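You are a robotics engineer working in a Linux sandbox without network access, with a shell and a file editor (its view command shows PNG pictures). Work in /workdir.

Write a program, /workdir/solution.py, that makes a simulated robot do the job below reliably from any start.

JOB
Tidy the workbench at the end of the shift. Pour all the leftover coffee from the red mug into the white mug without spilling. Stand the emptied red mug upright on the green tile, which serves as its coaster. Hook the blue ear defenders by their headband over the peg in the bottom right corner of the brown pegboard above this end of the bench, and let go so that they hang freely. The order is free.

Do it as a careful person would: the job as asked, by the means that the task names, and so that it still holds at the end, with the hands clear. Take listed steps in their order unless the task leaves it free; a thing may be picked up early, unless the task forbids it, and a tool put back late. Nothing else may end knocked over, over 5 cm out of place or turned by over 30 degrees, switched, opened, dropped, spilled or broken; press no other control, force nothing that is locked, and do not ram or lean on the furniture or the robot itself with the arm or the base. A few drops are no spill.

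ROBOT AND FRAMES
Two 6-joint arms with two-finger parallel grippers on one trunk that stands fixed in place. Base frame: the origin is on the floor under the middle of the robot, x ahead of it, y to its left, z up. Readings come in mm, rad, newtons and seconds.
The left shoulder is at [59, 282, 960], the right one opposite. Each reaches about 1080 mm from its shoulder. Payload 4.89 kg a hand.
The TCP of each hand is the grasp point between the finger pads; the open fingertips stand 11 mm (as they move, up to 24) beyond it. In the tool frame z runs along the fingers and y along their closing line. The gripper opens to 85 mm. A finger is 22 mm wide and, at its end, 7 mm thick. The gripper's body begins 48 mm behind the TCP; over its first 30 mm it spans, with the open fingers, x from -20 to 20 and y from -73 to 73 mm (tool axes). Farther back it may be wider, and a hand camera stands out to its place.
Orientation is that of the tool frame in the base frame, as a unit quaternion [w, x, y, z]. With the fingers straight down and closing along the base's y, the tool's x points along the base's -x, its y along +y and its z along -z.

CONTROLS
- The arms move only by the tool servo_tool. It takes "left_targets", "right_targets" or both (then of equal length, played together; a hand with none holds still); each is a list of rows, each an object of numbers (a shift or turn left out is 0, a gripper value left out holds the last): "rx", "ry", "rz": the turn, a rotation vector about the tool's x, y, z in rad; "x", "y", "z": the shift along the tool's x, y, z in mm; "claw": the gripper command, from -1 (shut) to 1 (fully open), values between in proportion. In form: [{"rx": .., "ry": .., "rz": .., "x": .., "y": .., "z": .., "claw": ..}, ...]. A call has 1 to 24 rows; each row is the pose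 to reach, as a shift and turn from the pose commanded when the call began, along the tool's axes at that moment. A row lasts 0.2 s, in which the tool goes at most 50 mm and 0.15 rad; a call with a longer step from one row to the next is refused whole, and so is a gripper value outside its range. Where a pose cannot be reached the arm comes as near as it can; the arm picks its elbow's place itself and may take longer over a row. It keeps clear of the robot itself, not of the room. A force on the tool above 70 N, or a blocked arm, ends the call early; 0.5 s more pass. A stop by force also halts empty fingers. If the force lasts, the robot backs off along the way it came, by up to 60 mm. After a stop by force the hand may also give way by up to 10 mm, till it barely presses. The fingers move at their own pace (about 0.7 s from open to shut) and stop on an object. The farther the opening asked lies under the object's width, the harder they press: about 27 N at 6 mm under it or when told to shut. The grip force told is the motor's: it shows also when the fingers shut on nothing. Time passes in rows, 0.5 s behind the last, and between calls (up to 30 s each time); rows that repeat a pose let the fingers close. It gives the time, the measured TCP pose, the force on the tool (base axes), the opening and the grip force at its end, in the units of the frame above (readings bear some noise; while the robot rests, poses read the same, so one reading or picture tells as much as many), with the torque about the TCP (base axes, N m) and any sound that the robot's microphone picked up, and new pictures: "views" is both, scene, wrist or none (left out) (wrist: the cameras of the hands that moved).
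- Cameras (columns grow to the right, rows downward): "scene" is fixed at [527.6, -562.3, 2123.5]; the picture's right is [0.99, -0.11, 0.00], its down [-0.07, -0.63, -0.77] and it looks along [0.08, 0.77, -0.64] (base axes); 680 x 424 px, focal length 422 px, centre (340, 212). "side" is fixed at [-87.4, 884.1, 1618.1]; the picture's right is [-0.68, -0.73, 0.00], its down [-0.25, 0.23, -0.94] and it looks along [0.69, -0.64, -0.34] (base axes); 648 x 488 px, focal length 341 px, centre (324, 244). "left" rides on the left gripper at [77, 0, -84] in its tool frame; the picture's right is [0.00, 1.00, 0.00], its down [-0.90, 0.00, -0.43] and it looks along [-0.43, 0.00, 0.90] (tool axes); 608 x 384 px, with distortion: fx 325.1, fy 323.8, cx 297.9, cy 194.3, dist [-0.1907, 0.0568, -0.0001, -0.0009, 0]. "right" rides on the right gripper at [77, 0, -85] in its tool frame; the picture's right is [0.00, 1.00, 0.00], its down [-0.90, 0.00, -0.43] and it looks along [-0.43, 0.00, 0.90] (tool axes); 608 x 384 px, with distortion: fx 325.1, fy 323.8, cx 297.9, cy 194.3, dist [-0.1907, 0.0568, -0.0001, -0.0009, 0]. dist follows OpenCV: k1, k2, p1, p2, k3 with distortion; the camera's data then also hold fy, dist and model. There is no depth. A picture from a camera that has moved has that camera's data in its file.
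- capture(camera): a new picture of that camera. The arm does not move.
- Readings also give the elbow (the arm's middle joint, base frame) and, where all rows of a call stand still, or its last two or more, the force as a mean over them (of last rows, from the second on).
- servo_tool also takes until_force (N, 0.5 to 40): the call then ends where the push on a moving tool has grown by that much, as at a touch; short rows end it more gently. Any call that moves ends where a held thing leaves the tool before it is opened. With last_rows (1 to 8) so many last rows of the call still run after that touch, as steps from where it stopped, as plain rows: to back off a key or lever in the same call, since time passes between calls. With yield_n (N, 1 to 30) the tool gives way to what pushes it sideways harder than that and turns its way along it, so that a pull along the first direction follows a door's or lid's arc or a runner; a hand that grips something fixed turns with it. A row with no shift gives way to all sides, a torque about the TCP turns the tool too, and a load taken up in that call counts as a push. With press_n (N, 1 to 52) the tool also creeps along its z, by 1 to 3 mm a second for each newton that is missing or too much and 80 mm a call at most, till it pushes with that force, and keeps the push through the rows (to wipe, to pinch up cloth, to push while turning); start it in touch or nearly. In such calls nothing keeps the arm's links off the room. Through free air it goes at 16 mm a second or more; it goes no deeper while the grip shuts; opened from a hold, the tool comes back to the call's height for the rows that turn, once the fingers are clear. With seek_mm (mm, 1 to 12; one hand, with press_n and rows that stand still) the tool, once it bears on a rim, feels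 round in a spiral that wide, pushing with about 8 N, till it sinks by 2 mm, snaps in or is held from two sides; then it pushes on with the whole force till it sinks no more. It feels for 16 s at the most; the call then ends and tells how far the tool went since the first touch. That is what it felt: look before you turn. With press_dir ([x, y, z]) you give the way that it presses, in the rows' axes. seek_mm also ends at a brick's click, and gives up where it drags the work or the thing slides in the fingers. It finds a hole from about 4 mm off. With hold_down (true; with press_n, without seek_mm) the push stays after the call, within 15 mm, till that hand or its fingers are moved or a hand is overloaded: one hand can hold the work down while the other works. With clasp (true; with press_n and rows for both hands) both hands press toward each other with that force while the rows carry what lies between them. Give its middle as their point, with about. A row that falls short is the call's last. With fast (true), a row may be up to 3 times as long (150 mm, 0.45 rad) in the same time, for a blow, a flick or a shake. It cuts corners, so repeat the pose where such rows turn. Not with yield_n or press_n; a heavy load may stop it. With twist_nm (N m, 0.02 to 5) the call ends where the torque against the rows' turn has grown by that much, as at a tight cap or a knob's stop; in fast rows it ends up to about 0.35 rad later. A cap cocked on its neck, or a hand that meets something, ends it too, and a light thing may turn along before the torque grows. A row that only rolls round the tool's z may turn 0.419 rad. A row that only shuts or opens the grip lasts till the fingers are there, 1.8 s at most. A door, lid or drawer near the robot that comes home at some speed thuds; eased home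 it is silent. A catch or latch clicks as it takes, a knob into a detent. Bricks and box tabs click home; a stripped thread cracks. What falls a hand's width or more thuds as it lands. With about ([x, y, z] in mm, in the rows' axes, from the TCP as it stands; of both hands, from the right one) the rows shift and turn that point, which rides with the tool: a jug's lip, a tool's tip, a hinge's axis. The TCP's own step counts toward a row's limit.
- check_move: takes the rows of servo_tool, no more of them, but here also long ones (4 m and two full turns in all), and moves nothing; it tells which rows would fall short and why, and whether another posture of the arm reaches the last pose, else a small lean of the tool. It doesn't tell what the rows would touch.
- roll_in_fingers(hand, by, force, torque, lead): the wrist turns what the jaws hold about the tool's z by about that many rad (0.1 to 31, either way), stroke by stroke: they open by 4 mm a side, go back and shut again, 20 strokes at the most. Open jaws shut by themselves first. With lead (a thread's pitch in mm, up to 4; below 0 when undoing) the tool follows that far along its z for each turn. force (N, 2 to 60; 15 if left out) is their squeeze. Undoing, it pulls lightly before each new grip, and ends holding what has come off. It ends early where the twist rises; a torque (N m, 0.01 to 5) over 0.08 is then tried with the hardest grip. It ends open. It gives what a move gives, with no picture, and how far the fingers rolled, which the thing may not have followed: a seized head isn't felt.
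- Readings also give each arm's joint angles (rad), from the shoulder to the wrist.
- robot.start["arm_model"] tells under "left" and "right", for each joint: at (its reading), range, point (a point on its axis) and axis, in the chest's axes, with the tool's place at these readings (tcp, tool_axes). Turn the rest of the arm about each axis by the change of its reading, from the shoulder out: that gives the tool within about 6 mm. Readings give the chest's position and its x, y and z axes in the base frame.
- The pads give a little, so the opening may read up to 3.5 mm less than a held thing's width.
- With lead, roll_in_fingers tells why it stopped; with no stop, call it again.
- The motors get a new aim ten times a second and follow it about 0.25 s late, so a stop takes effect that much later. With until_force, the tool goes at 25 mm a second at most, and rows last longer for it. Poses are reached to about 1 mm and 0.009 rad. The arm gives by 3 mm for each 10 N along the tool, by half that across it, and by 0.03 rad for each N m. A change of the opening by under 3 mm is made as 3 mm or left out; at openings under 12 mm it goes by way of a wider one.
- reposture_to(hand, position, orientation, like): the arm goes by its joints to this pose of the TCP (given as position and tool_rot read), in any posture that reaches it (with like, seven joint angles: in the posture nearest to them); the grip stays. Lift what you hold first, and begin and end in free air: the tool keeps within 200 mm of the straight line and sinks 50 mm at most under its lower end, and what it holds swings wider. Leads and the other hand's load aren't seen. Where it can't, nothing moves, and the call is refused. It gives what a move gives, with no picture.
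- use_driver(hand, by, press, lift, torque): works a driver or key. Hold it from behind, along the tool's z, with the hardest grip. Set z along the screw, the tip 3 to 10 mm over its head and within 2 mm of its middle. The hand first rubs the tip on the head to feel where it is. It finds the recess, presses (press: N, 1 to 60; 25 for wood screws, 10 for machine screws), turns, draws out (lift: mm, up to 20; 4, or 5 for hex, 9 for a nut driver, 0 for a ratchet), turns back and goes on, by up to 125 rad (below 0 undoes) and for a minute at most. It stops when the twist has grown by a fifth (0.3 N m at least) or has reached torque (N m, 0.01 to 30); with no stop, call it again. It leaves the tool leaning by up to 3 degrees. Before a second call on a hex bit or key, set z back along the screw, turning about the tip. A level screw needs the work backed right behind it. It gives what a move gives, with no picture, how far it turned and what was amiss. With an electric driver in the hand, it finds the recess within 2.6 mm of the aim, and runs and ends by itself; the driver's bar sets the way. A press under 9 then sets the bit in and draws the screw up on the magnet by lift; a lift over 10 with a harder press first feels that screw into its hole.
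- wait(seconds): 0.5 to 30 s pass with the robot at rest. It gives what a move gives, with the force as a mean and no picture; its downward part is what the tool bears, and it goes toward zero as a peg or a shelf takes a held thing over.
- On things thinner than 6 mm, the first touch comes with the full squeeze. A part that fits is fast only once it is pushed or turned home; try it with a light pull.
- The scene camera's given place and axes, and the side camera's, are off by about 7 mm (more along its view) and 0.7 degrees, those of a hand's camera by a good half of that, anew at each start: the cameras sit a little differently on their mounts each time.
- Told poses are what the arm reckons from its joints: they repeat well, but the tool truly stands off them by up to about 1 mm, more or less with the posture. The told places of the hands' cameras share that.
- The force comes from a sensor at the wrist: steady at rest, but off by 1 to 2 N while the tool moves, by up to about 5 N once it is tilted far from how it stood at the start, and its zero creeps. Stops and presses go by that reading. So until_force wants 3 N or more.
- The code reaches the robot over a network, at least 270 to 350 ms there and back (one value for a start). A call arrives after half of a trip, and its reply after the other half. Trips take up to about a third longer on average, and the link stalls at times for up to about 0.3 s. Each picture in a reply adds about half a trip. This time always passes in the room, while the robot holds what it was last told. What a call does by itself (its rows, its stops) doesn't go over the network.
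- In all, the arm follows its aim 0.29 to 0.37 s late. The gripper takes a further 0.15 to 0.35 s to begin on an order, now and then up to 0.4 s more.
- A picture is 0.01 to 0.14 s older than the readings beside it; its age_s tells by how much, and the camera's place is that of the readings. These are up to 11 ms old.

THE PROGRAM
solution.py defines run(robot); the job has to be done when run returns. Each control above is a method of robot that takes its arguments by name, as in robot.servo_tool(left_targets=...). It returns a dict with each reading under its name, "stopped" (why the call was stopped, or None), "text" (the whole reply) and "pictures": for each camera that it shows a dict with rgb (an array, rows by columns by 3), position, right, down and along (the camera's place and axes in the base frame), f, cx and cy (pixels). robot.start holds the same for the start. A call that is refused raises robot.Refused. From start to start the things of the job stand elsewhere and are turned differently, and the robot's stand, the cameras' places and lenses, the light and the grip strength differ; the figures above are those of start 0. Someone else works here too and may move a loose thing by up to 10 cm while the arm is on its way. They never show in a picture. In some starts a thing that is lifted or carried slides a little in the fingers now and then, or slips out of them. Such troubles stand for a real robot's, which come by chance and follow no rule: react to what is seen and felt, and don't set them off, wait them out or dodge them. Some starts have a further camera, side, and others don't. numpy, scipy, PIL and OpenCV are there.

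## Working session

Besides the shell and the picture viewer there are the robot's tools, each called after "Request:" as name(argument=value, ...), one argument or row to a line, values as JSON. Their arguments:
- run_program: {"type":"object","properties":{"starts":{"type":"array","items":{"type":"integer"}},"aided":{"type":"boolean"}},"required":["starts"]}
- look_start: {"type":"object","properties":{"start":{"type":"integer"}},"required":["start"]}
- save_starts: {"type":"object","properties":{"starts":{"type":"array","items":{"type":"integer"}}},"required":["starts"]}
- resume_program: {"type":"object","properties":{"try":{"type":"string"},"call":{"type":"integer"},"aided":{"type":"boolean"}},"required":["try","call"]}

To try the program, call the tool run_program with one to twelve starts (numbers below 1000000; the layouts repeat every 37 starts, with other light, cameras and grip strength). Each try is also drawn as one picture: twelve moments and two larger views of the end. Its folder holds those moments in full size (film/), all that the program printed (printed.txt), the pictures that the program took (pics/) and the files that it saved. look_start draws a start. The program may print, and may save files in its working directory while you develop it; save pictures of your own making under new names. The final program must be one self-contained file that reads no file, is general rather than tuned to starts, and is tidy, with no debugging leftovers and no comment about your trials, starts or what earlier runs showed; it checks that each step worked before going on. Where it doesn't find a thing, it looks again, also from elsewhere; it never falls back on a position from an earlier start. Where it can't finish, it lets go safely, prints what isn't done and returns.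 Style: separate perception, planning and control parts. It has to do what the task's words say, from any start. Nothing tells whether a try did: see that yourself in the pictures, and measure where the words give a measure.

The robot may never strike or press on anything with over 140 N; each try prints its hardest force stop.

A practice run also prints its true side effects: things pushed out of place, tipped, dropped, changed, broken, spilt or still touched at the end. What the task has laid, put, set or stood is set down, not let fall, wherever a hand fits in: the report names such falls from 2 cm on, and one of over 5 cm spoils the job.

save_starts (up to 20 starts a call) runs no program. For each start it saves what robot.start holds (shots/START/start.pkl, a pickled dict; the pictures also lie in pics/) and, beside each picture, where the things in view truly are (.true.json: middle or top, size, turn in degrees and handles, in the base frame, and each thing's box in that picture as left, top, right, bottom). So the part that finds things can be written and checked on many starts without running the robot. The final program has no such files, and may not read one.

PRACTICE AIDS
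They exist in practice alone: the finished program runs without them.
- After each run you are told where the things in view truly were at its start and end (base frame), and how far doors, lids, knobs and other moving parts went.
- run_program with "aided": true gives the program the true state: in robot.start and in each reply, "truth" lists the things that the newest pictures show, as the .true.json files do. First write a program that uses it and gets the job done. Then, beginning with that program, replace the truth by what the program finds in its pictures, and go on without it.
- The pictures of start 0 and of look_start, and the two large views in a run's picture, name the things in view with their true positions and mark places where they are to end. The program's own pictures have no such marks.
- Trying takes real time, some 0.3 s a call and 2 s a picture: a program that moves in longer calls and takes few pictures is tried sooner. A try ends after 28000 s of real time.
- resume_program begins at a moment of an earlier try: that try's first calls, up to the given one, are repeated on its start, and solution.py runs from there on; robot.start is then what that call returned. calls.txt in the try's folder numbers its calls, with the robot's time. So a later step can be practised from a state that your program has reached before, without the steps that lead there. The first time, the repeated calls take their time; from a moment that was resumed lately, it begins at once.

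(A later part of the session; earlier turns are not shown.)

```bash
cd /workdir; cat dev/parts/3_plan.py
```

```text
# ======================================================================================
# Planning
# ======================================================================================

MARGIN = 15.0           # kept from the furniture
LIFT = 118.0            # takes a thing over all else on the bench
CUP_OPENING = 61.0      # leaves room for one finger between the cups
OPENINGS = {RED: FULL_OPENING, DEFENDERS: CUP_OPENING}
PEEK_PITCH = 58.0       # the tool's slope when it looks past the mug that it holds
POUR_FROM, POUR_TO = 45.0, 106.0

# Poses of the tool that belong together, the way to the first, and what was chosen for them.
Plan = namedtuple("Plan", "route poses choice")


class Arm:
    """Closed-form kinematics of one arm, with the elbow up and the wrist unflipped."""

    UPPER, FORE, WRIST_OFFSET, WRIST_LINK, HAND = 425.0, 392.0, 134.0, 100.0, 242.0

    def __init__(self, side, start):
        model = start["arm_model"][side]
        self.sign = 1.0 if side == "left" else -1.0
        self.base = np.add(start["chest position"], model["point"][0])
        self.limits = np.delete(model["range"], 2, axis=0).T

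    def body(self, tool):
        """Balls that cover the arm and its open hand at this tool pose."""
        arm = self.links(self.solve(tool[None])[0])[1][0]
        return np.vstack([arm, placed_balls(tool, hand_balls(FULL_OPENING))])

    def _plane(self, swing):
        """The direction in which the arm reaches, and the one across it toward the trunk."""
        ahead = outward(np.degrees(swing))
        return ahead, self.sign * np.cross(ahead, Z)

    def links(self, joints):
        """Tool poses, and balls that cover the arm, from the shoulder to the wrist."""
        ahead, across = self._plane(-self.sign * joints[:, 0])

        def leaning(angle):
            return np.sin(angle)[:, None] * ahead + np.cos(angle)[:, None] * Z

        wrist_angle = joints[:, 1] + joints[:, 2] - joints[:, 3]
        link = leaning(wrist_angle + np.pi / 2)
        pointing = np.cos(joints[:, 4:5]) * across - np.sin(joints[:, 4:5]) * leaning(wrist_angle)
        upper = self.UPPER * leaning(joints[:, 1])
        fore = self.FORE * leaning(joints[:, 1] + joints[:, 2])
        elbow = self.base + upper
        knuckle = elbow + fore + self.WRIST_OFFSET * across
        wrist = knuckle + self.WRIST_LINK * link
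        tools = frame(-link, pointing, wrist + self.HAND * pointing)
        tools = tools @ spin(-self.sign * joints[:, 5:6] * Z)
        parts = [(self.base + 138 * across + share * upper, 66) for share in (0, 0.25, 0.5, 0.75, 1)]
        parts += [(elbow + share * fore, 52) for share in np.linspace(0, 1, 7)]
        parts += [(knuckle - 65 * across, 50), (knuckle - 15 * link, 55), (knuckle + 45 * link, 48),
                  (wrist - 15 * pointing, 55), (wrist + 55 * pointing, 46)]
        return tools, np.stack([balls(radius, centres) for centres, radius in parts], 1)

    def solve(self, tools):
        """Joint angles for tool poses, and how far (rad) they keep from limits and singular postures."""
        pointing = tools[:, :3, 2]
        wrist = spot(tools) - self.HAND * pointing - self.base
        radius = norm(wrist[:, :2], axis=1)
        sidestep = np.arcsin(np.minimum(self.WRIST_OFFSET / radius, 1))
        swing = np.radians(heading(wrist)) + self.sign * sidestep
        ahead, across = self._plane(swing)
        bend = np.arccos(np.clip(dot(across, pointing), -1, 1))
        wrist_angle = np.arctan2(-dot(pointing, ahead), -pointing[:, 2])
        link = np.cos(wrist_angle)[:, None] * ahead - np.sin(wrist_angle)[:, None] * Z
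        knuckle = wrist - self.WRIST_LINK * link
        reach, height = dot(knuckle, ahead), knuckle[:, 2]
        cosine = (reach ** 2 + height ** 2 - self.UPPER ** 2 - self.FORE ** 2) / (2 * self.UPPER * self.FORE)
        elbow = np.arccos(np.clip(cosine, -1, 1))
        shoulder = np.arctan2(reach, height) - np.arctan2(
            self.FORE * np.sin(elbow), self.UPPER + self.FORE * np.cos(elbow))
        nod = (shoulder + elbow - wrist_angle + 1.3) % (2 * np.pi) - 1.3
        roll = np.arctan2(dot(tools[:, :3, 0], np.cross(link, pointing)), -dot(tools[:, :3, 0], link))
        joints = np.stack([-self.sign * swing, shoulder, elbow, nod, bend, -self.sign * roll], 1)
        slack = np.min([(joints - self.limits[0]).min(1) - 0.01, (self.limits[1] - joints).min(1) - 0.01,
                        np.sin(bend) - 0.28, elbow - 0.2, 0.95 - sidestep], axis=0)
        return joints, slack


def box_gap(spheres, boxes):
    """Least distance from each set of balls to the boxes."""
    centres = spheres[:, :, None, :3]
    excess = np.maximum(boxes[:, 0] - centres, centres - boxes[:, 1])
    distance = norm(np.maximum(excess, 0), axis=-1) + np.minimum(excess.max(-1), 0)
    return (distance - spheres[:, :, 3:]).min((1, 2))


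def ball_gap(spheres, others):
    """Least distance from each set of balls to other balls."""
    a, b = spheres[..., :3], others[..., :3]
    square = dot(a, a)[..., None] + dot(b, b)[..., None, :] - 2 * a @ b.swapaxes(-1, -2)
    return (np.sqrt(np.maximum(square, 0)) - spheres[..., 3:] - others[..., None, :, 3]).min((1, 2))


def travel(joints, others):
    """A measure of the effort to go between postures."""
    steps = abs(joints - others) * [2, 2, 1.5, 1, 1, 0.7]
    return steps.max(-1) + 0.2 * steps.sum(-1)


def cheapest(costs, count):
    return [index for index in np.argsort(costs)[:count] if np.isfinite(costs[index])]


def pitched(pitch):
    """The tool pointing along x and down by this much, with its camera on top."""
    return turn(Y, pitch) @ frame(Z, X)


def aimed(eyes, target, picture_down, above=6.0):
    """Tool poses whose camera sees the target from these places, so far above the picture's middle."""
    along = target - np.asarray(eyes, float)
    return frame(np.cross(picture_down, along), along, eyes) @ turn(X, -above) @ inv(CAMERA_MOUNT)


def mug_grasps():
    """Side grasps whose fingers and body clear the handle, each with a penalty."""
    front, behind = (45, 38, 52, 25, 10), (145, 160, 175)
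    for pitch, height, short, headings, penalty in (
            (30, 60, 5, front, 0), (45, 64, 3, front, 1), (58, 65, 0, front, 2.5),
            (48, 70, 2, behind[1:], 3), (58, 67, 0, behind, 4)):
        for off, sign in product(headings, (1, -1)):
            grasp = turn(Z, sign * off) @ shift(height * Z) @ pitched(pitch) @ shift(-short * Z)
            yield grasp, penalty + (0.03 * abs(off - 45) if off in front else 0)


def cup_grasps():
    """Grasps of one ear cup from above, with the camera away from the headband, each with a penalty."""
    for side, low, tilt, twist in product((-1, 1), (0, 12, 22), (20, 12, 28), (0, 4, -4, 7, -7)):
        grasp = shift([side * CUP_MIDDLE, -low, 18]) @ turn(Z, twist) @ turn(X, tilt) @ frame(-Y, -Z)
        yield grasp, 0.09 * low + 0.05 * abs(tilt - 20) + 0.6 * abs(twist)


def mug_approach(mug, grasp):
    """Tool poses from above and behind a mug to the grasp."""
    tool = mug @ grasp
    back = -0.57 * outward(heading(tool[..., :3, 2])) + 0.82 * Z
    return np.stack([shift(distance * back) @ tool for distance in (95, 60, 30, 0)], -3)


def cup_approach(defenders, grasp):
    return defenders @ grasp @ shift(np.outer((95, 60, 30, 0), -Z))


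def pouring(white, grasp, direction, lip, tilts):
    """Tool poses that tip the held mug toward a direction, its lip staying over the white mug.

    lip is the heading of the pouring lip in the held mug's frame.
    """
    height = np.interp(tilts, (0, 28, 45, 55, 68, 80), (112, 100, 46, 34, 24, 21))
    height += max(0, 0.6 * (abs(wrapped(lip - heading(grasp[:3, 2]))) - 45))    # a finger is under the lip
    over = shift(np.outer(height + MUG_HEIGHT, Z) - 10 * X)
    tipped = turn(Y, tilts) @ shift([-MUG_RADIUS, 0, -MUG_HEIGHT]) @ turn(Z, -lip) @ grasp
    return shift(spot(white)) @ turn(Z, direction)[..., None, :, :] @ over @ tipped


def presenting(peg, lean, skew):
    """The ear defenders with their cups on the board and the headband, leaning in, over the peg."""
    cups = [-CUP_AXES[1] - 0.42 * abs(skew), 0, PRONG_TIP + 26 - BAND_APEX]
    return peg @ shift(cups) @ turn(Z, skew) @ turn(Y, lean) @ frame(-Y, -X)


class Planner:
    """Chooses reachable poses and ways for one arm that keep clear of everything known."""

    BULGES = np.array(list(product((0, -80, -170, -280, 90), (0, 100, -100, 220, -220), (0, 50, 120, 220))))

    def __init__(self, arm, things):
        self.arm = arm
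        self.things = things
        self.room = None
        self.other_arm = np.zeros((0, 4))

    # ---- what is free

    def check(self, tools, load=None, opening=FULL_OPENING, touch=(), extra=()):
        """Joint angles, their slack and the clearance, for tool poses.

        touch names what may be touched: things, or the load to let it meet the furniture.
        extra lists more boxes to keep out of.
        """
        joints, slack = self.arm.solve(tools)
        gap = np.full(len(tools), -np.inf)
        reached = slack > -0.1
        if not reached.any():
            return joints, slack, gap
        arm = self.arm.links(joints[reached])[1]
        hand = placed_balls(tools[reached], hand_balls(opening))
        laden = hand
        if load:
            carried = placed_balls(tools[reached] @ inv(load.grasp), SOLIDS[load.name])
            laden = np.concatenate([hand, carried], 1)
        moving = np.concatenate([arm[:, 5:], laden], 1)
        gaps = [ball_gap(laden, arm[:, :12]), ball_gap(arm[:, 14:], arm[:, :5]),
                box_gap(moving, TRUNK) - MARGIN]
        if len(self.other_arm):
            gaps.append(ball_gap(moving, self.other_arm) - 2 * MARGIN)
        solids = [placed_balls(pose, SOLIDS[name]) for name, pose in self.things.items()
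                  if name in SOLIDS and name not in touch and not (load and name == load.name)]
        if solids:
            gaps.append(2 * ball_gap(moving, np.vstack(solids)) - 6)
        if self.room is not None:
            body = np.concatenate([arm, hand if load and load.name in touch else laden], 1)
            body[..., :3] = placed(inv(self.room), body[..., :3])
            gaps.append(box_gap(body, np.concatenate([FURNITURE, *extra])) - MARGIN)
        gap[reached] = np.min(gaps, axis=0)
        return joints, slack, gap

    def rate(self, sequences, **conditions):
        """The cost of each sequence of poses (infinite if it can't be run), and its joint angles."""
        count, length = sequences.shape[:2]
        joints, slack, gap = self.check(sequences.reshape(-1, 4, 4), **conditions)
        joints = joints.reshape(count, length, 6)
        slack, gap = slack.reshape(count, length).min(1), gap.reshape(count, length).min(1)
        jump = abs(np.diff(joints, axis=1, prepend=joints[:, :1])).max((1, 2))
        cost = np.clip(20 - gap, 0, 20) / 8 + np.clip(0.15 - slack, 0, 1) * 12
        return np.where((slack > 0) & (gap > 0) & (jump < 1.2), cost, np.inf), joints

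    def route(self, start, goal, load=None, opening=FULL_OPENING):
        """Tool poses from start to goal, over all that is on the bench; a held mug stays level."""
        shares = np.linspace(0, 1, 97)
        ends = self.arm.solve(np.stack([start, goal]))[0]
        if load and load.name == RED:
            swing = wrapped(heading(goal[:3, 1]) - heading(start[:3, 1]))
            ways = []
            for angle, span in product((swing, swing - np.copysign(360, swing)),
                                       ((0, 1), (0.25, 0.75), (0, 0.55), (0.45, 1))):
                way = turn(Z, np.interp(shares, span, (0, angle))) @ between(start, turn(Z, -angle) @ goal, shares)
                way[:, :3, 3] = spot(between(start, goal, shares))
                ways.append(way)
        else:
            ways = [self.arm.links(np.linspace(*ends, len(shares)))[0], between(start, goal, shares)]
        conditions = dict(load=load, opening=opening, extra=(BENCH_CLUTTER, PEG_SPACE))
        bulges = shift(self.BULGES[:, None] * np.sin(np.pi * shares)[:, None])
        for way in ways:
            costs = self.rate(bulges[:, 8:-8:4] @ way[8:-8:4], **conditions)[0] + norm(self.BULGES, axis=1) / 90
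            for index in cheapest(costs, 4):
                path = bulges[index] @ way
                joints, slack, gap = self.check(path, **conditions)
                if (slack.min() > min(0, slack[0]) - 0.005 and gap.min() > min(0, gap[0], gap[-1]) - 1
                        and abs(np.diff(joints, axis=0)).max() < 0.3):
                    return path
        return None

    def _best(self, what, start, sequences, costs, choices, serves=None, **conditions):
        """The cheapest sequence to whose first pose there is a route and which serves what follows."""
        costs = costs + travel(self.arm.solve(sequences[:, 0])[0], self.arm.solve(start[None])[0])
        for index in cheapest(costs, 16 if serves else 5):
            route = self.route(start, sequences[index, 0], **conditions)
            if route is not None:
                plan = Plan(route, sequences[index], choices[index])
                if serves is None or serves(plan):
                    return plan
        raise Setback(f"there is no clear way to {what}")

    # ---- looking

    def reach(self, start, tools, penalties=0.0, **conditions):
        """A plan to the handiest of these poses."""
        costs = self.rate(tools[:, None], extra=(BENCH_CLUTTER, PEG_SPACE), **conditions)[0] + penalties
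        return self._best("a viewpoint", start, tools[:, None], costs, tools, **conditions)

    def look_ahead(self, start, pan, height):
        """A plan to look level from in front of the arm's shoulder."""
        eyes = np.array([[ahead, self.arm.sign * aside, height] for ahead, aside in product((360, 400), (320, 370))])
        return self.reach(start, aimed(eyes, eyes + outward(pan), Z, 0), 0.5 * np.arange(len(eyes)))

    def look_at_board(self, start, target, aside):
        """A plan to see a place on the pegboard from so far to its left."""
        offsets = np.array(list(product((-370, -420), (aside, 0.6 * aside), (0, -70, -140))))
        eyes = target + offsets @ self.room[:3, :3].T
        penalties = 0.02 * norm(offsets - offsets[0], axis=1)
        return self.reach(start, np.vstack([aimed(eyes, target, up, 0) for up in (Z, -Z)]), np.tile(penalties, 2))

    def park(self, start):
        """A plan to a place near the trunk, out of the other arm's way."""
        places = [[ahead, self.arm.sign * aside, 1330] for ahead, aside in product((330, 380), (400, 460, 340))]
        return self.reach(start, shift(places) @ frame(-X, -Z), 0.5 * np.arange(len(places)))

    def look_down(self, start, target, distance, **conditions):
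        """A plan to see a place on the bench from as nearly overhead as is handy."""
        roll, lean = np.array(list(product(range(0, 360, 20), (0, 12, -12, 24, -24, 36, -36)))).T
        slant = turn(Z, roll) @ turn(Y, lean)
        tools = aimed(target + distance * slant[:, :3, 2], target, slant[:, :3, 0])
        return self.reach(start, tools, 0.15 * abs(lean), **conditions)

    def peek(self, start, target, load, onward):
        """A plan to see a place on the bench over the rim of the held mug, on the way to a further pose."""
        direction, height = np.array(list(product(range(0, 360, 15), (305, 345)))).T
        rise = BENCH_TOP + height - target[2]
        eyes = target + rise[:, None] * (Z - outward(direction) / np.tan(np.radians(63)))
        tools = turn(Z, direction) @ pitched(PEEK_PITCH)
        tools = shift(eyes - spot(tools @ CAMERA_MOUNT)) @ tools
        detour = 1.5 * travel(self.arm.solve(tools)[0], self.arm.solve(onward[None])[0])
        return self.reach(start, tools, 0.01 * height + detour, load=load, opening=2 * MUG_RADIUS)

    def carry(self, start, rest, load):
        """A plan to a place over where the load is to rest."""
        tools = shift(np.outer((LIFT, LIFT + 30), Z)) @ rest @ load.grasp
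        return self.reach(start, tools, load=load, opening=OPENINGS[load.name])

    # ---- the ear defenders

    def _hangs(self, peg, grasp):
        choices = list(product((17, 12, 22, 8), (0, 6, -6, 12, -12)))
        out = -peg[:3, 0]
        steps = shift([100 * out, 40 * out, -4 * out, 6 * out - 60 * Z, 90 * out - 45 * Z])
        sequences = np.stack([steps @ presenting(peg, *choice) @ grasp for choice in choices])
        costs = self.rate(sequences, load=Load(DEFENDERS, grasp), opening=CUP_OPENING, touch=[DEFENDERS])[0]
        return sequences, costs + [0.15 * abs(lean - 17) + 0.2 * abs(skew) for lean, skew in choices], choices

    def hang(self, start, peg, load):
        """A plan to a place in front of the peg; the choice is the lean and skew to present at."""
        return self._best("the peg", start, *self._hangs(peg, load.grasp), load=load, opening=CUP_OPENING)

    def pick_defenders(self, start, peg):
        """A plan to a grasp, its choice, with which they can be hung."""
        grasps, penalties = zip(*cup_grasps())
        sequences = np.stack([cup_approach(self.things[DEFENDERS], grasp) for grasp in grasps])
        lifted = np.concatenate([sequences, shift(LIFT * Z) @ sequences[:, -1:]], 1)
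        costs = self.rate(lifted, opening=CUP_OPENING, touch=[DEFENDERS])[0] + penalties
        for index in np.flatnonzero(np.isfinite(costs)):
            costs[index] += self._hangs(peg, grasps[index])[1].min()
        return self._best("the ear defenders", start, sequences, costs, grasps, opening=CUP_OPENING)

    # ---- the mug

    def _pours(self, grasp):
        approach = heading(grasp[:3, 2])
        offsets = [off for off in (0, 20, -20, 40, -40, 65, -65, 90, -90)
                   if abs(wrapped(approach + off)) > 34]
        directions = np.arange(0, 360, 15)
        tilts = np.array([0, 20, 35, 47, 60, 72, 84, 95, POUR_TO + 4])
        sequences = np.concatenate([pouring(self.things[WHITE], grasp, directions, approach + off, tilts)
                                    for off in offsets])
        costs, joints = self.rate(sequences, load=Load(RED, grasp), opening=2 * MUG_RADIUS)
        costs += 0.06 * abs(np.repeat(offsets, len(directions))) + 0.3 * travel(joints[:, 0], joints[:, -1])
        return sequences, costs, [(to, approach + off) for off, to in product(offsets, directions)]

    def _stands(self, foot, grasp):
        yaws = np.arange(0, 360, 10) - heading(grasp[:3, 2])
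        mugs = shift(foot) @ turn(Z, yaws)
        down = shift(np.outer((LIFT, 60, 0), Z)) @ (mugs @ grasp)[:, None]
        costs = self.rate(down, load=Load(RED, grasp), touch=[RED])[0]
        return down, np.maximum(costs, self.rate(mug_approach(mugs, grasp), touch=[RED])[0]), yaws

    def pour(self, start, load):
        """A plan to a place over the white mug; the choice is the direction and lip to pour with."""
        return self._best("pour", start, *self._pours(load.grasp), load=load, opening=2 * MUG_RADIUS)

    def stand(self, start, foot, load):
        """A plan to a place over the point where the held mug is to stand."""
        return self._best("stand the mug", start, *self._stands(foot, load.grasp),
                          load=load, opening=2 * MUG_RADIUS)

    def pick_mug(self, start, to_pour):
        """A plan to a grasp, its choice, that serves for the pouring, if any, and for the tile."""
        grasps, penalties = zip(*mug_grasps())
        sequences = mug_approach(self.things[RED], np.stack(grasps))
        lifted = np.concatenate([sequences, shift(LIFT * Z) @ sequences[:, -1:]], 1)
        costs, joints = self.rate(lifted, touch=[RED])
        costs += penalties
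        coaster = placed(self.things[TILE], TILE_SIZE[2] * Z)[0]
        for index in np.flatnonzero(np.isfinite(costs)):
            stages = [self._pours(grasps[index])] if to_pour else []
            total, last = np.zeros(1), joints[index, -1:]
            for poses, stage_costs, _ in stages + [self._stands(coaster, grasps[index])]:
                first = self.arm.solve(poses[:, 0])[0]
                total = (total + travel(first[:, None], last)).min(1) + stage_costs
                last = first
            costs[index] += total.min()

        def serves(plan):
            tool, load = shift(LIFT * Z) @ plan.poses[-1], Load(RED, plan.choice)
            try:
                return self.stand(self.pour(tool, load).poses[0] if to_pour else tool, coaster, load)
            except Setback:
                return None

        return self._best("the red mug", start, sequences, costs, grasps, serves)
```

```bash
cd /workdir; cat dev/parts/4_control.py dev/parts/5_job.py
```

```text
# ======================================================================================
# Control
# ======================================================================================

# The longest step and turn in one row of 0.2 s.
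Pace = namedtuple("Pace", "shift turn")
BRISK, STEADY, SLOW, POURING = Pace(38, 7), Pace(18, 3.2), Pace(9, 2), Pace(8, 0.95)
MAX_ROWS, RAMP_ROWS = 24, 4


def timed(path, pace, ramp):
    """Poses along a path, one for each row, split into calls that each start and end softly."""
    distances, angles = apart(path[:-1], path[1:])
    clock = np.r_[0, np.cumsum(np.maximum(distances / pace.shift, angles / pace.turn) + 1e-6)]
    calls = int(np.ceil(clock[-1] / (MAX_ROWS - ramp)))
    for count in range(1, MAX_ROWS + 1):
        rows = np.arange(1, count + 1)
        speeds = np.minimum(np.minimum(rows, rows[::-1]) / (ramp + 1), 1)
        if speeds.sum() >= clock[-1] / calls:
            break
    times = (np.arange(calls)[:, None] + np.cumsum(speeds) / speeds.sum()) / calls * clock[-1]
    times = np.minimum(times.ravel(), clock[-1])
    poses = shift(np.stack([np.interp(times, clock, values) for values in spot(path).T], 1))
    poses[:, :3, :3] = Slerp(clock, Rotation.from_matrix(path[:, :3, :3]))(times).as_matrix()
    return poses.reshape(calls, count, 4, 4)


class Hand:
    """One arm with its gripper and camera."""

    def __init__(self, robot, side):
        self.robot, self.side = robot, side
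        self.reading = robot.start
        self.mount = inv(self.pose) @ camera_pose(robot.start["pictures"][side])
        self.correction = np.eye(4)

    @property
    def pose(self):
        pose = shift(self.reading[f"{self.side}_position"])
        pose[:3, :3] = Rotation.from_quat(np.roll(self.reading[f"{self.side}_tool_rot"], -1)).as_matrix()
        return pose

    @property
    def opening(self):
        return self.reading[f"{self.side}_gripper_width"]

    def _servo(self, rows, **guard):
        try:
            self.reading = self.robot.servo_tool(**{f"{self.side}_targets": rows}, **guard)
        except self.robot.Refused as refusal:
            raise Setback(f"a move was refused: {refusal}") from refusal
        return self.reading["stopped"]

    def _follow(self, path, pace, ramp, **guard):
        """Gives the reason if the arm was stopped on the way."""
        for poses in timed(np.vstack([self.pose[None], np.reshape(path, (-1, 4, 4))]), pace, ramp):
            steps = inv(self.pose) @ poses
            rows = [dict(zip(("x", "y", "z", "rx", "ry", "rz"), values))
                    for values in np.c_[spot(steps), rotvec(steps)].tolist()]
            stopped = self._servo(rows, **guard)
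            if stopped:
                return stopped
            distance, angle = apart(self.pose, poses[-1])
            if distance > 25 or angle > 8:
                raise Setback(f"the {self.side} arm fell short of its aim")
        return None

    def move(self, path, pace=BRISK):
        """Follow a path through free air."""
        stopped = self._follow(path, pace, RAMP_ROWS)
        if stopped:
            raise Setback(f"the {self.side} arm was {stopped}")

    def feel(self, path, step, force):
        """Follow a path in short steps till the hand meets this force; tells whether it did."""
        return bool(self._follow(path, Pace(step, 2), 0, until_force=force))

    def grip(self, opening):
        self._servo([{"claw": 2 * opening / FULL_OPENING - 1}])

    def pause(self, seconds):
        self.reading = self.robot.wait(seconds=seconds)

    def picture(self):
        return self.robot.capture(camera=self.side)["pictures"][self.side]

    def view(self):
        """What the camera sees now, and the tool's pose at that moment."""
        picture = self.picture()
        return View(picture, self.correction), camera_pose(picture) @ inv(self.mount)


# ======================================================================================
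# The job
# ======================================================================================

LOOKOUTS = ((0, 1520), (-35, 1480), (35, 1440), (0, 1400))      # pan and height
SURVEY = ((-370, 230), (-370, -70), (-520, 80), (-220, 80))     # places on the bench, in the room's frame
HELD_WIDTHS = {RED: (72, 81), DEFENDERS: (44, 57)}
APPROACHES = {RED: mug_approach, DEFENDERS: cup_approach}
HUNG, POURED, STOOD = "hanging up the ear defenders", "pouring the coffee", "standing the red mug on the tile"


def retried(times, step, *arguments):
    """Run a step till it works, so many times at the most."""
    for _ in range(times - 1):
        try:
            return step(*arguments)
        except Setback as setback:
            print(f"Trying again: {setback}.")
    return step(*arguments)


class Job:
    def __init__(self, robot):
        self.things = {}        # where each thing was last seen at rest
        self.hands = [Hand(robot, side) for side in ("left", "right")]
        self.planners = [Planner(Arm(hand.side, robot.start), self.things) for hand in self.hands]
        self.hand = self.planner = self.peg = self.load = None
        self.to_do = [HUNG, POURED, STOOD]

    def use(self, index):
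        """Make this arm the one that moves."""
        self.hand, self.planner = self.hands[index], self.planners[index]
        self.planner.other_arm = self.planners[1 - index].arm.body(self.hands[1 - index].pose)

    def go(self, choose, *arguments):
        """Have a plan made from where the hand is, and travel to its first pose."""
        plan = choose(self.hand.pose, *arguments)
        self.hand.move(plan.route, STEADY if self.load else BRISK)
        return plan

    # ---- getting to know the place

    def find_workplace(self):
        """Find the pegboard, choose the arm nearer to it and park the other, then find the peg."""
        pictures = [[hand.picture()] for hand in self.hands]
        for pan, height in LOOKOUTS:
            for index in (0, 1):
                self.use(index)
                self.go(self.planner.look_ahead, pan, height)
                pictures[index].append(self.hand.picture())
            board = find_board([View(picture, np.eye(4)) for taken in pictures for picture in taken[1:]])
            if board is not None:
                break
        else:
            raise Setback("the pegboard is nowhere to be seen")
        self.note_board(board)
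        worker = int(board[1, 3] < 0)
        self.use(1 - worker)
        self.go(self.planner.park)
        self.use(worker)
        self.find_peg(board, pictures[worker])

    def note_board(self, board):
        for planner in self.planners:
            planner.room = shift(-board[2, 3] * Z) @ board

    def find_peg(self, board, earlier):
        """Find the peg from two or more sides; the same pictures tell how the camera sits."""
        pictures = []
        for aside in (-130, 130, 0, -220, 220):
            self.go(self.planner.look_at_board, placed(board, [0, 100, 220])[0], aside)
            pictures.append(self.hand.picture())
            correction = camera_correction(earlier + pictures, self.hand.mount) if len(pictures) > 1 else None
            if correction is None:
                continue
            self.hand.correction = correction
            views = [View(picture, correction) for picture in earlier[1:] + pictures]
            board = fit_board(views, board)
            self.note_board(board)
            self.peg = find_peg(views[-len(pictures):], board)
            if self.peg is not None:
                return
        raise Setback("the peg could not be made out")

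    # ---- keeping track of the things

    def look(self):
        """A view with the fingers and the load blanked out. It notes how the load lies in the fingers."""
        view, tool = self.hand.view()
        holds_mug = self.load and self.load.name == RED
        if not holds_mug:
            view.hide(tool, finger_solids(self.hand.opening))
        if self.load:
            self.note_load(view, tool)
        if holds_mug:
            view.hide(tool, finger_solids(self.hand.opening))
            view.hide(tool @ inv(self.load.grasp), MUG_AND_HANDLE)
        return view

    def holds(self, name):
        low, high = HELD_WIDTHS[name]
        return low < self.hand.opening < high

    def note_load(self, view, tool):
        if not self.holds(self.load.name):
            raise Setback(f"the {self.load.name} slipped from the fingers")
        held = find_held(view, tool, self.load)
        if held is not None:
            self.load = Load(self.load.name, inv(held) @ tool)

    def base_of(self, name):
        """The place on which a thing rests."""
        place = spot(self.things[name])
        return place * [1, 1, 0] + BENCH_TOP * Z if name == DEFENDERS else place

    def spot_again(self, view, name):
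        """Look for a thing round its last place. Gives how far it has moved, or None if it doesn't show."""
        last = self.things[name]
        places = self.base_of(name) * [1, 1, 0] + BENCH_TOP * Z + lattice(120, 60)
        pose = find(view, name, places, heading(last[:3, 0]))
        if pose is None:
            return None
        self.things[name] = pose
        distance, angle = apart(pose, last)
        return distance + (0 if name == TILE else angle)

    def survey(self, names):
        """Look over the bench till these things have been seen."""
        missing = set(names)
        cells = BENCH_AREA.mean(0) + lattice(330, 60)[:, :2]
        cells = placed(self.planner.room, np.c_[cells, np.full(len(cells), BENCH_TOP)])
        for place in SURVEY:
            self.go(self.planner.look_down, placed(self.planner.room, [*place, BENCH_TOP])[0], 500)
            view = self.look()
            for name in sorted(missing):
                pose = find(view, name, cells)
                if pose is not None:
                    self.things[name] = pose
                    missing.remove(name)
            if not missing:
                return
        raise Setback(f"not to be seen on the bench: {', '.join(sorted(missing))}")

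    def locate(self, name):
        """Make sure of a thing's pose from overhead, searching the bench if it has gone."""
        for _ in range(4):
            if name not in self.things:
                self.survey([name])
            self.go(self.planner.look_down, self.base_of(name) + 60 * Z, 300)
            moved = self.spot_again(self.look(), name)
            if moved is None:
                del self.things[name]
            elif moved < 200:
                return
        raise Setback(f"the {name} could not be made out")

    def peek_at(self, name, onward):
        """Make sure of a thing's pose while the red mug is in the hand."""
        last = self.base_of(name)
        for offset in (0 * X, -90 * X, 90 * Y, -90 * Y, 90 * X):
            target = last + offset + (70 if name == WHITE else 0) * Z
            try:
                plan = self.planner.peek(self.hand.pose, target, self.load, onward)
            except Setback:
                continue
            self.hand.move(plan.route, STEADY)
            if self.spot_again(self.look(), name) is not None:
                return
        raise Setback(f"the {name} could not be made out")

    # ---- taking and setting down

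    def take(self, name, choose, *arguments):
        """Grasp a thing, following it if it is moved, and lift it."""
        hand = self.hand
        self.locate(name)
        hand.grip(OPENINGS[name])
        for _ in range(4):
            grasp = self.go(choose, *arguments).choice
            moved = self.spot_again(self.look(), name)
            if moved is not None and moved < 15:
                hand.move(APPROACHES[name](self.things[name], grasp)[1], STEADY)
                moved = self.spot_again(self.look(), name)
                if moved is not None and moved < 10:
                    break
                hand.move(shift(50 * Z) @ hand.pose, STEADY)
            if moved is None:
                self.locate(name)
        else:
            raise Setback(f"the {name} could not be lined up with")
        way = APPROACHES[name](self.things[name], grasp)
        hand.feel(way[1:], 5, 5)
        if apart(hand.pose, way[-1])[0] < 7:
            hand.grip(0)
            if self.holds(name):
                self.load = Load(name, inv(self.things[name]) @ hand.pose)
                hand.move(shift(LIFT * Z) @ hand.pose, SLOW)
                self.look()
                return
        self.let_go(name, way)
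        raise Setback(f"the grasp of the {name} missed")

    def let_go(self, name, way):
        """Open the fingers and back out along the way that they came in."""
        self.hand.grip(OPENINGS[name])
        self.load = None
        self.hand.move(self.hand.pose @ inv(way[-1]) @ way[::-1], Pace(12, 2))

    def set_down(self, rest):
        """Lower the load from above till it bears at this pose, and let go."""
        hand, name = self.hand, self.load.name
        hand.move(shift(45 * Z) @ rest @ self.load.grasp, STEADY)
        self.look()
        tool = rest @ self.load.grasp
        hand.move(shift(10 * Z) @ tool, SLOW)
        if not hand.feel(shift(-14 * Z) @ tool, 2, 4):
            hand.move(shift(LIFT * Z) @ tool, SLOW)
            raise Setback(f"the {name} found nothing to bear on")
        self.things[name] = rest
        self.let_go(name, APPROACHES[name](rest, self.load.grasp))

    def free_hand(self):
        """Put back what the hand still holds, and leave it open above the bench."""
        low = BENCH_TOP + 140 - self.hand.pose[2, 3]
        if low > 5:
            self.hand.move(shift(low * Z) @ self.hand.pose, SLOW)
        if self.load and self.holds(self.load.name):
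            rest = self.things[self.load.name]
            self.go(self.planner.carry, rest, self.load)
            self.set_down(rest)
        self.load = None
        self.hand.grip(FULL_OPENING)

    # ---- the ear defenders

    def hook_on(self):
        """Bring the headband over the prongs, by feeling for the board, and lower it till it bears."""
        hand, inward = self.hand, self.peg[:3, 0]
        presented = presenting(self.peg, *self.go(self.planner.hang, self.peg, self.load).choice)
        for distance in (75, 30):
            self.look()
            hand.move(shift(-distance * inward) @ presented @ self.load.grasp, SLOW)
        touched = hand.feel(shift(15 * inward) @ presented @ self.load.grasp, 3, 6)
        self.look()
        if touched and self.lower_onto_prongs():
            return
        self.look()
        hand.move(shift(max(0, PRONG_TIP + 32 - self.headband()[0][2]) * Z - 4 * inward) @ hand.pose, SLOW)
        hand.feel(shift(-100 * inward) @ hand.pose, 5, 6)
        raise Setback("the headband did not come to bear on the peg")

    def headband(self):
        """The held headband's apex in the peg's frame, and how far the ear defenders reach along its x."""
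        held = inv(self.peg) @ self.hand.pose @ inv(self.load.grasp)
        solid = placed_balls(held, DEFENDER_BALLS)
        return placed(held, BAND_APEX * Y)[0], (solid[:, 0] + solid[:, 3]).max()

    def lower_onto_prongs(self):
        """From touching the board, centre the headband over the prongs and lower it; tells if it bears there."""
        apex, board = self.headband()
        if board < -15:
            return False
        clear = max(2, PRONG_REACH / 2 - (board - apex[0]))
        above = shift(self.peg[:3, :3] @ [-clear, -apex[1], 0]) @ self.hand.pose
        self.hand.move(above, SLOW)
        touched = self.hand.feel(shift(-(apex[2] + 16) * Z) @ above, 3, 4)
        self.look()
        return touched and self.headband()[0][2] < PRONG_TIP / 2

    def hang_defenders(self):
        self.free_hand()
        self.take(DEFENDERS, self.planner.pick_defenders, self.peg)
        retried(3, self.hook_on)
        self.let_go(DEFENDERS, shift(np.outer((100, 0), -self.hand.pose[:3, 2])) @ self.hand.pose)
        del self.things[DEFENDERS]
        for aside in (None, 60, -60):
            if aside:
                self.go(self.planner.look_at_board, spot(hanging(self.peg)), aside)
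            if find_hanging(self.look(), self.peg) is not None:
                self.things[DEFENDERS] = hanging(self.peg)
                self.to_do.remove(HUNG)
                return
        raise Setback("the ear defenders don't hang on the peg")

    # ---- the mug

    def tip(self, choice, start, end, pace):
        tilts = np.linspace(start, end, 20)
        self.hand.move(pouring(self.things[WHITE], self.load.grasp, *choice, tilts), pace)

    def check_aim(self):
        """With the mug half tipped, see that the white mug still stands under its lip."""
        view, aimed_at = self.look(), self.things[WHITE]
        if self.spot_again(view, WHITE) is None and share_in_view(view, WHITE, aimed_at) > 0.65:
            raise Setback("the white mug is no longer under the lip")
        if norm(spot(self.things[WHITE]) - spot(aimed_at)) > 20:
            raise Setback("the white mug has been moved")

    def drain(self, lip):
        """Hold the mug tipped till no more coffee shows in it."""
        for _ in range(4):
            self.hand.pause(2)
            view, tool = self.hand.view()
            if not coffee_shows(view, tool @ inv(self.load.grasp), lip):
                return
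        raise Setback("coffee still shows in the red mug")

    def pour(self):
        """Tip the red mug over the white one in stages, minding how it lies in the fingers, and right it."""
        self.peek_at(WHITE, self.planner.pour(self.hand.pose, self.load).poses[0])
        direction, lip = self.go(self.planner.pour, self.load).choice
        tilt, white = 0, self.things[WHITE]

        def tip(goal, pace):
            nonlocal tilt
            self.hand.move(pouring(white, self.load.grasp, direction, lip, np.linspace(tilt, goal, 20)), pace)
            tilt = goal

        self.look()
        try:
            tip(POUR_FROM, STEADY)
            self.check_aim()
            white = self.things[WHITE]
            for stage in np.linspace(POUR_FROM, POUR_TO, 5)[1:]:
                tip(stage, POURING)
                self.look()
            self.drain(lip)
        finally:
            if self.holds(RED):
                tip(0, STEADY)
        self.to_do.remove(POURED)

    def stand_mug(self):
        """Stand the held mug in the middle of the tile, and see that it stands there."""
        self.peek_at(TILE, self.planner.stand(self.hand.pose, self.coaster(), self.load).poses[0])
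        rest = resting(RED, self.coaster(), self.go(self.planner.stand, self.coaster(), self.load).choice)
        self.set_down(rest)
        mug = find(self.look(), RED, spot(rest)[None])
        if mug is None or norm(spot(mug) - spot(rest)) > 12:
            raise Setback("the red mug doesn't stand in the middle of the tile")
        self.to_do.remove(STOOD)

    def coaster(self):
        return spot(self.things[TILE]) + TILE_SIZE[2] * Z

    def empty_and_stand_mug(self):
        self.free_hand()
        if TILE not in self.things:
            self.survey([TILE])
        if POURED in self.to_do:
            self.locate(WHITE)
        self.take(RED, self.planner.pick_mug, POURED in self.to_do)
        if POURED in self.to_do:
            retried(3, self.pour)
        self.stand_mug()

    def finish(self):
        self.free_hand()
        self.go(self.planner.park)


def attempt(times, step, *arguments):
    """Run a step that the job can go on without; tells whether it worked."""
    try:
        retried(times, step, *arguments)
    except Setback as setback:
        print(f"Giving up on this step: {setback}.")
        return False
    return True


def run(robot):
    job = Job(robot)
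    if attempt(2, job.find_workplace):
        attempt(1, job.survey, [RED, WHITE, TILE, DEFENDERS])
        attempt(4, job.hang_defenders)
        attempt(4, job.empty_and_stand_mug)
        attempt(2, job.finish)
    print(f"Not done: {'; '.join(job.to_do)}." if job.to_do else "All done.")
```

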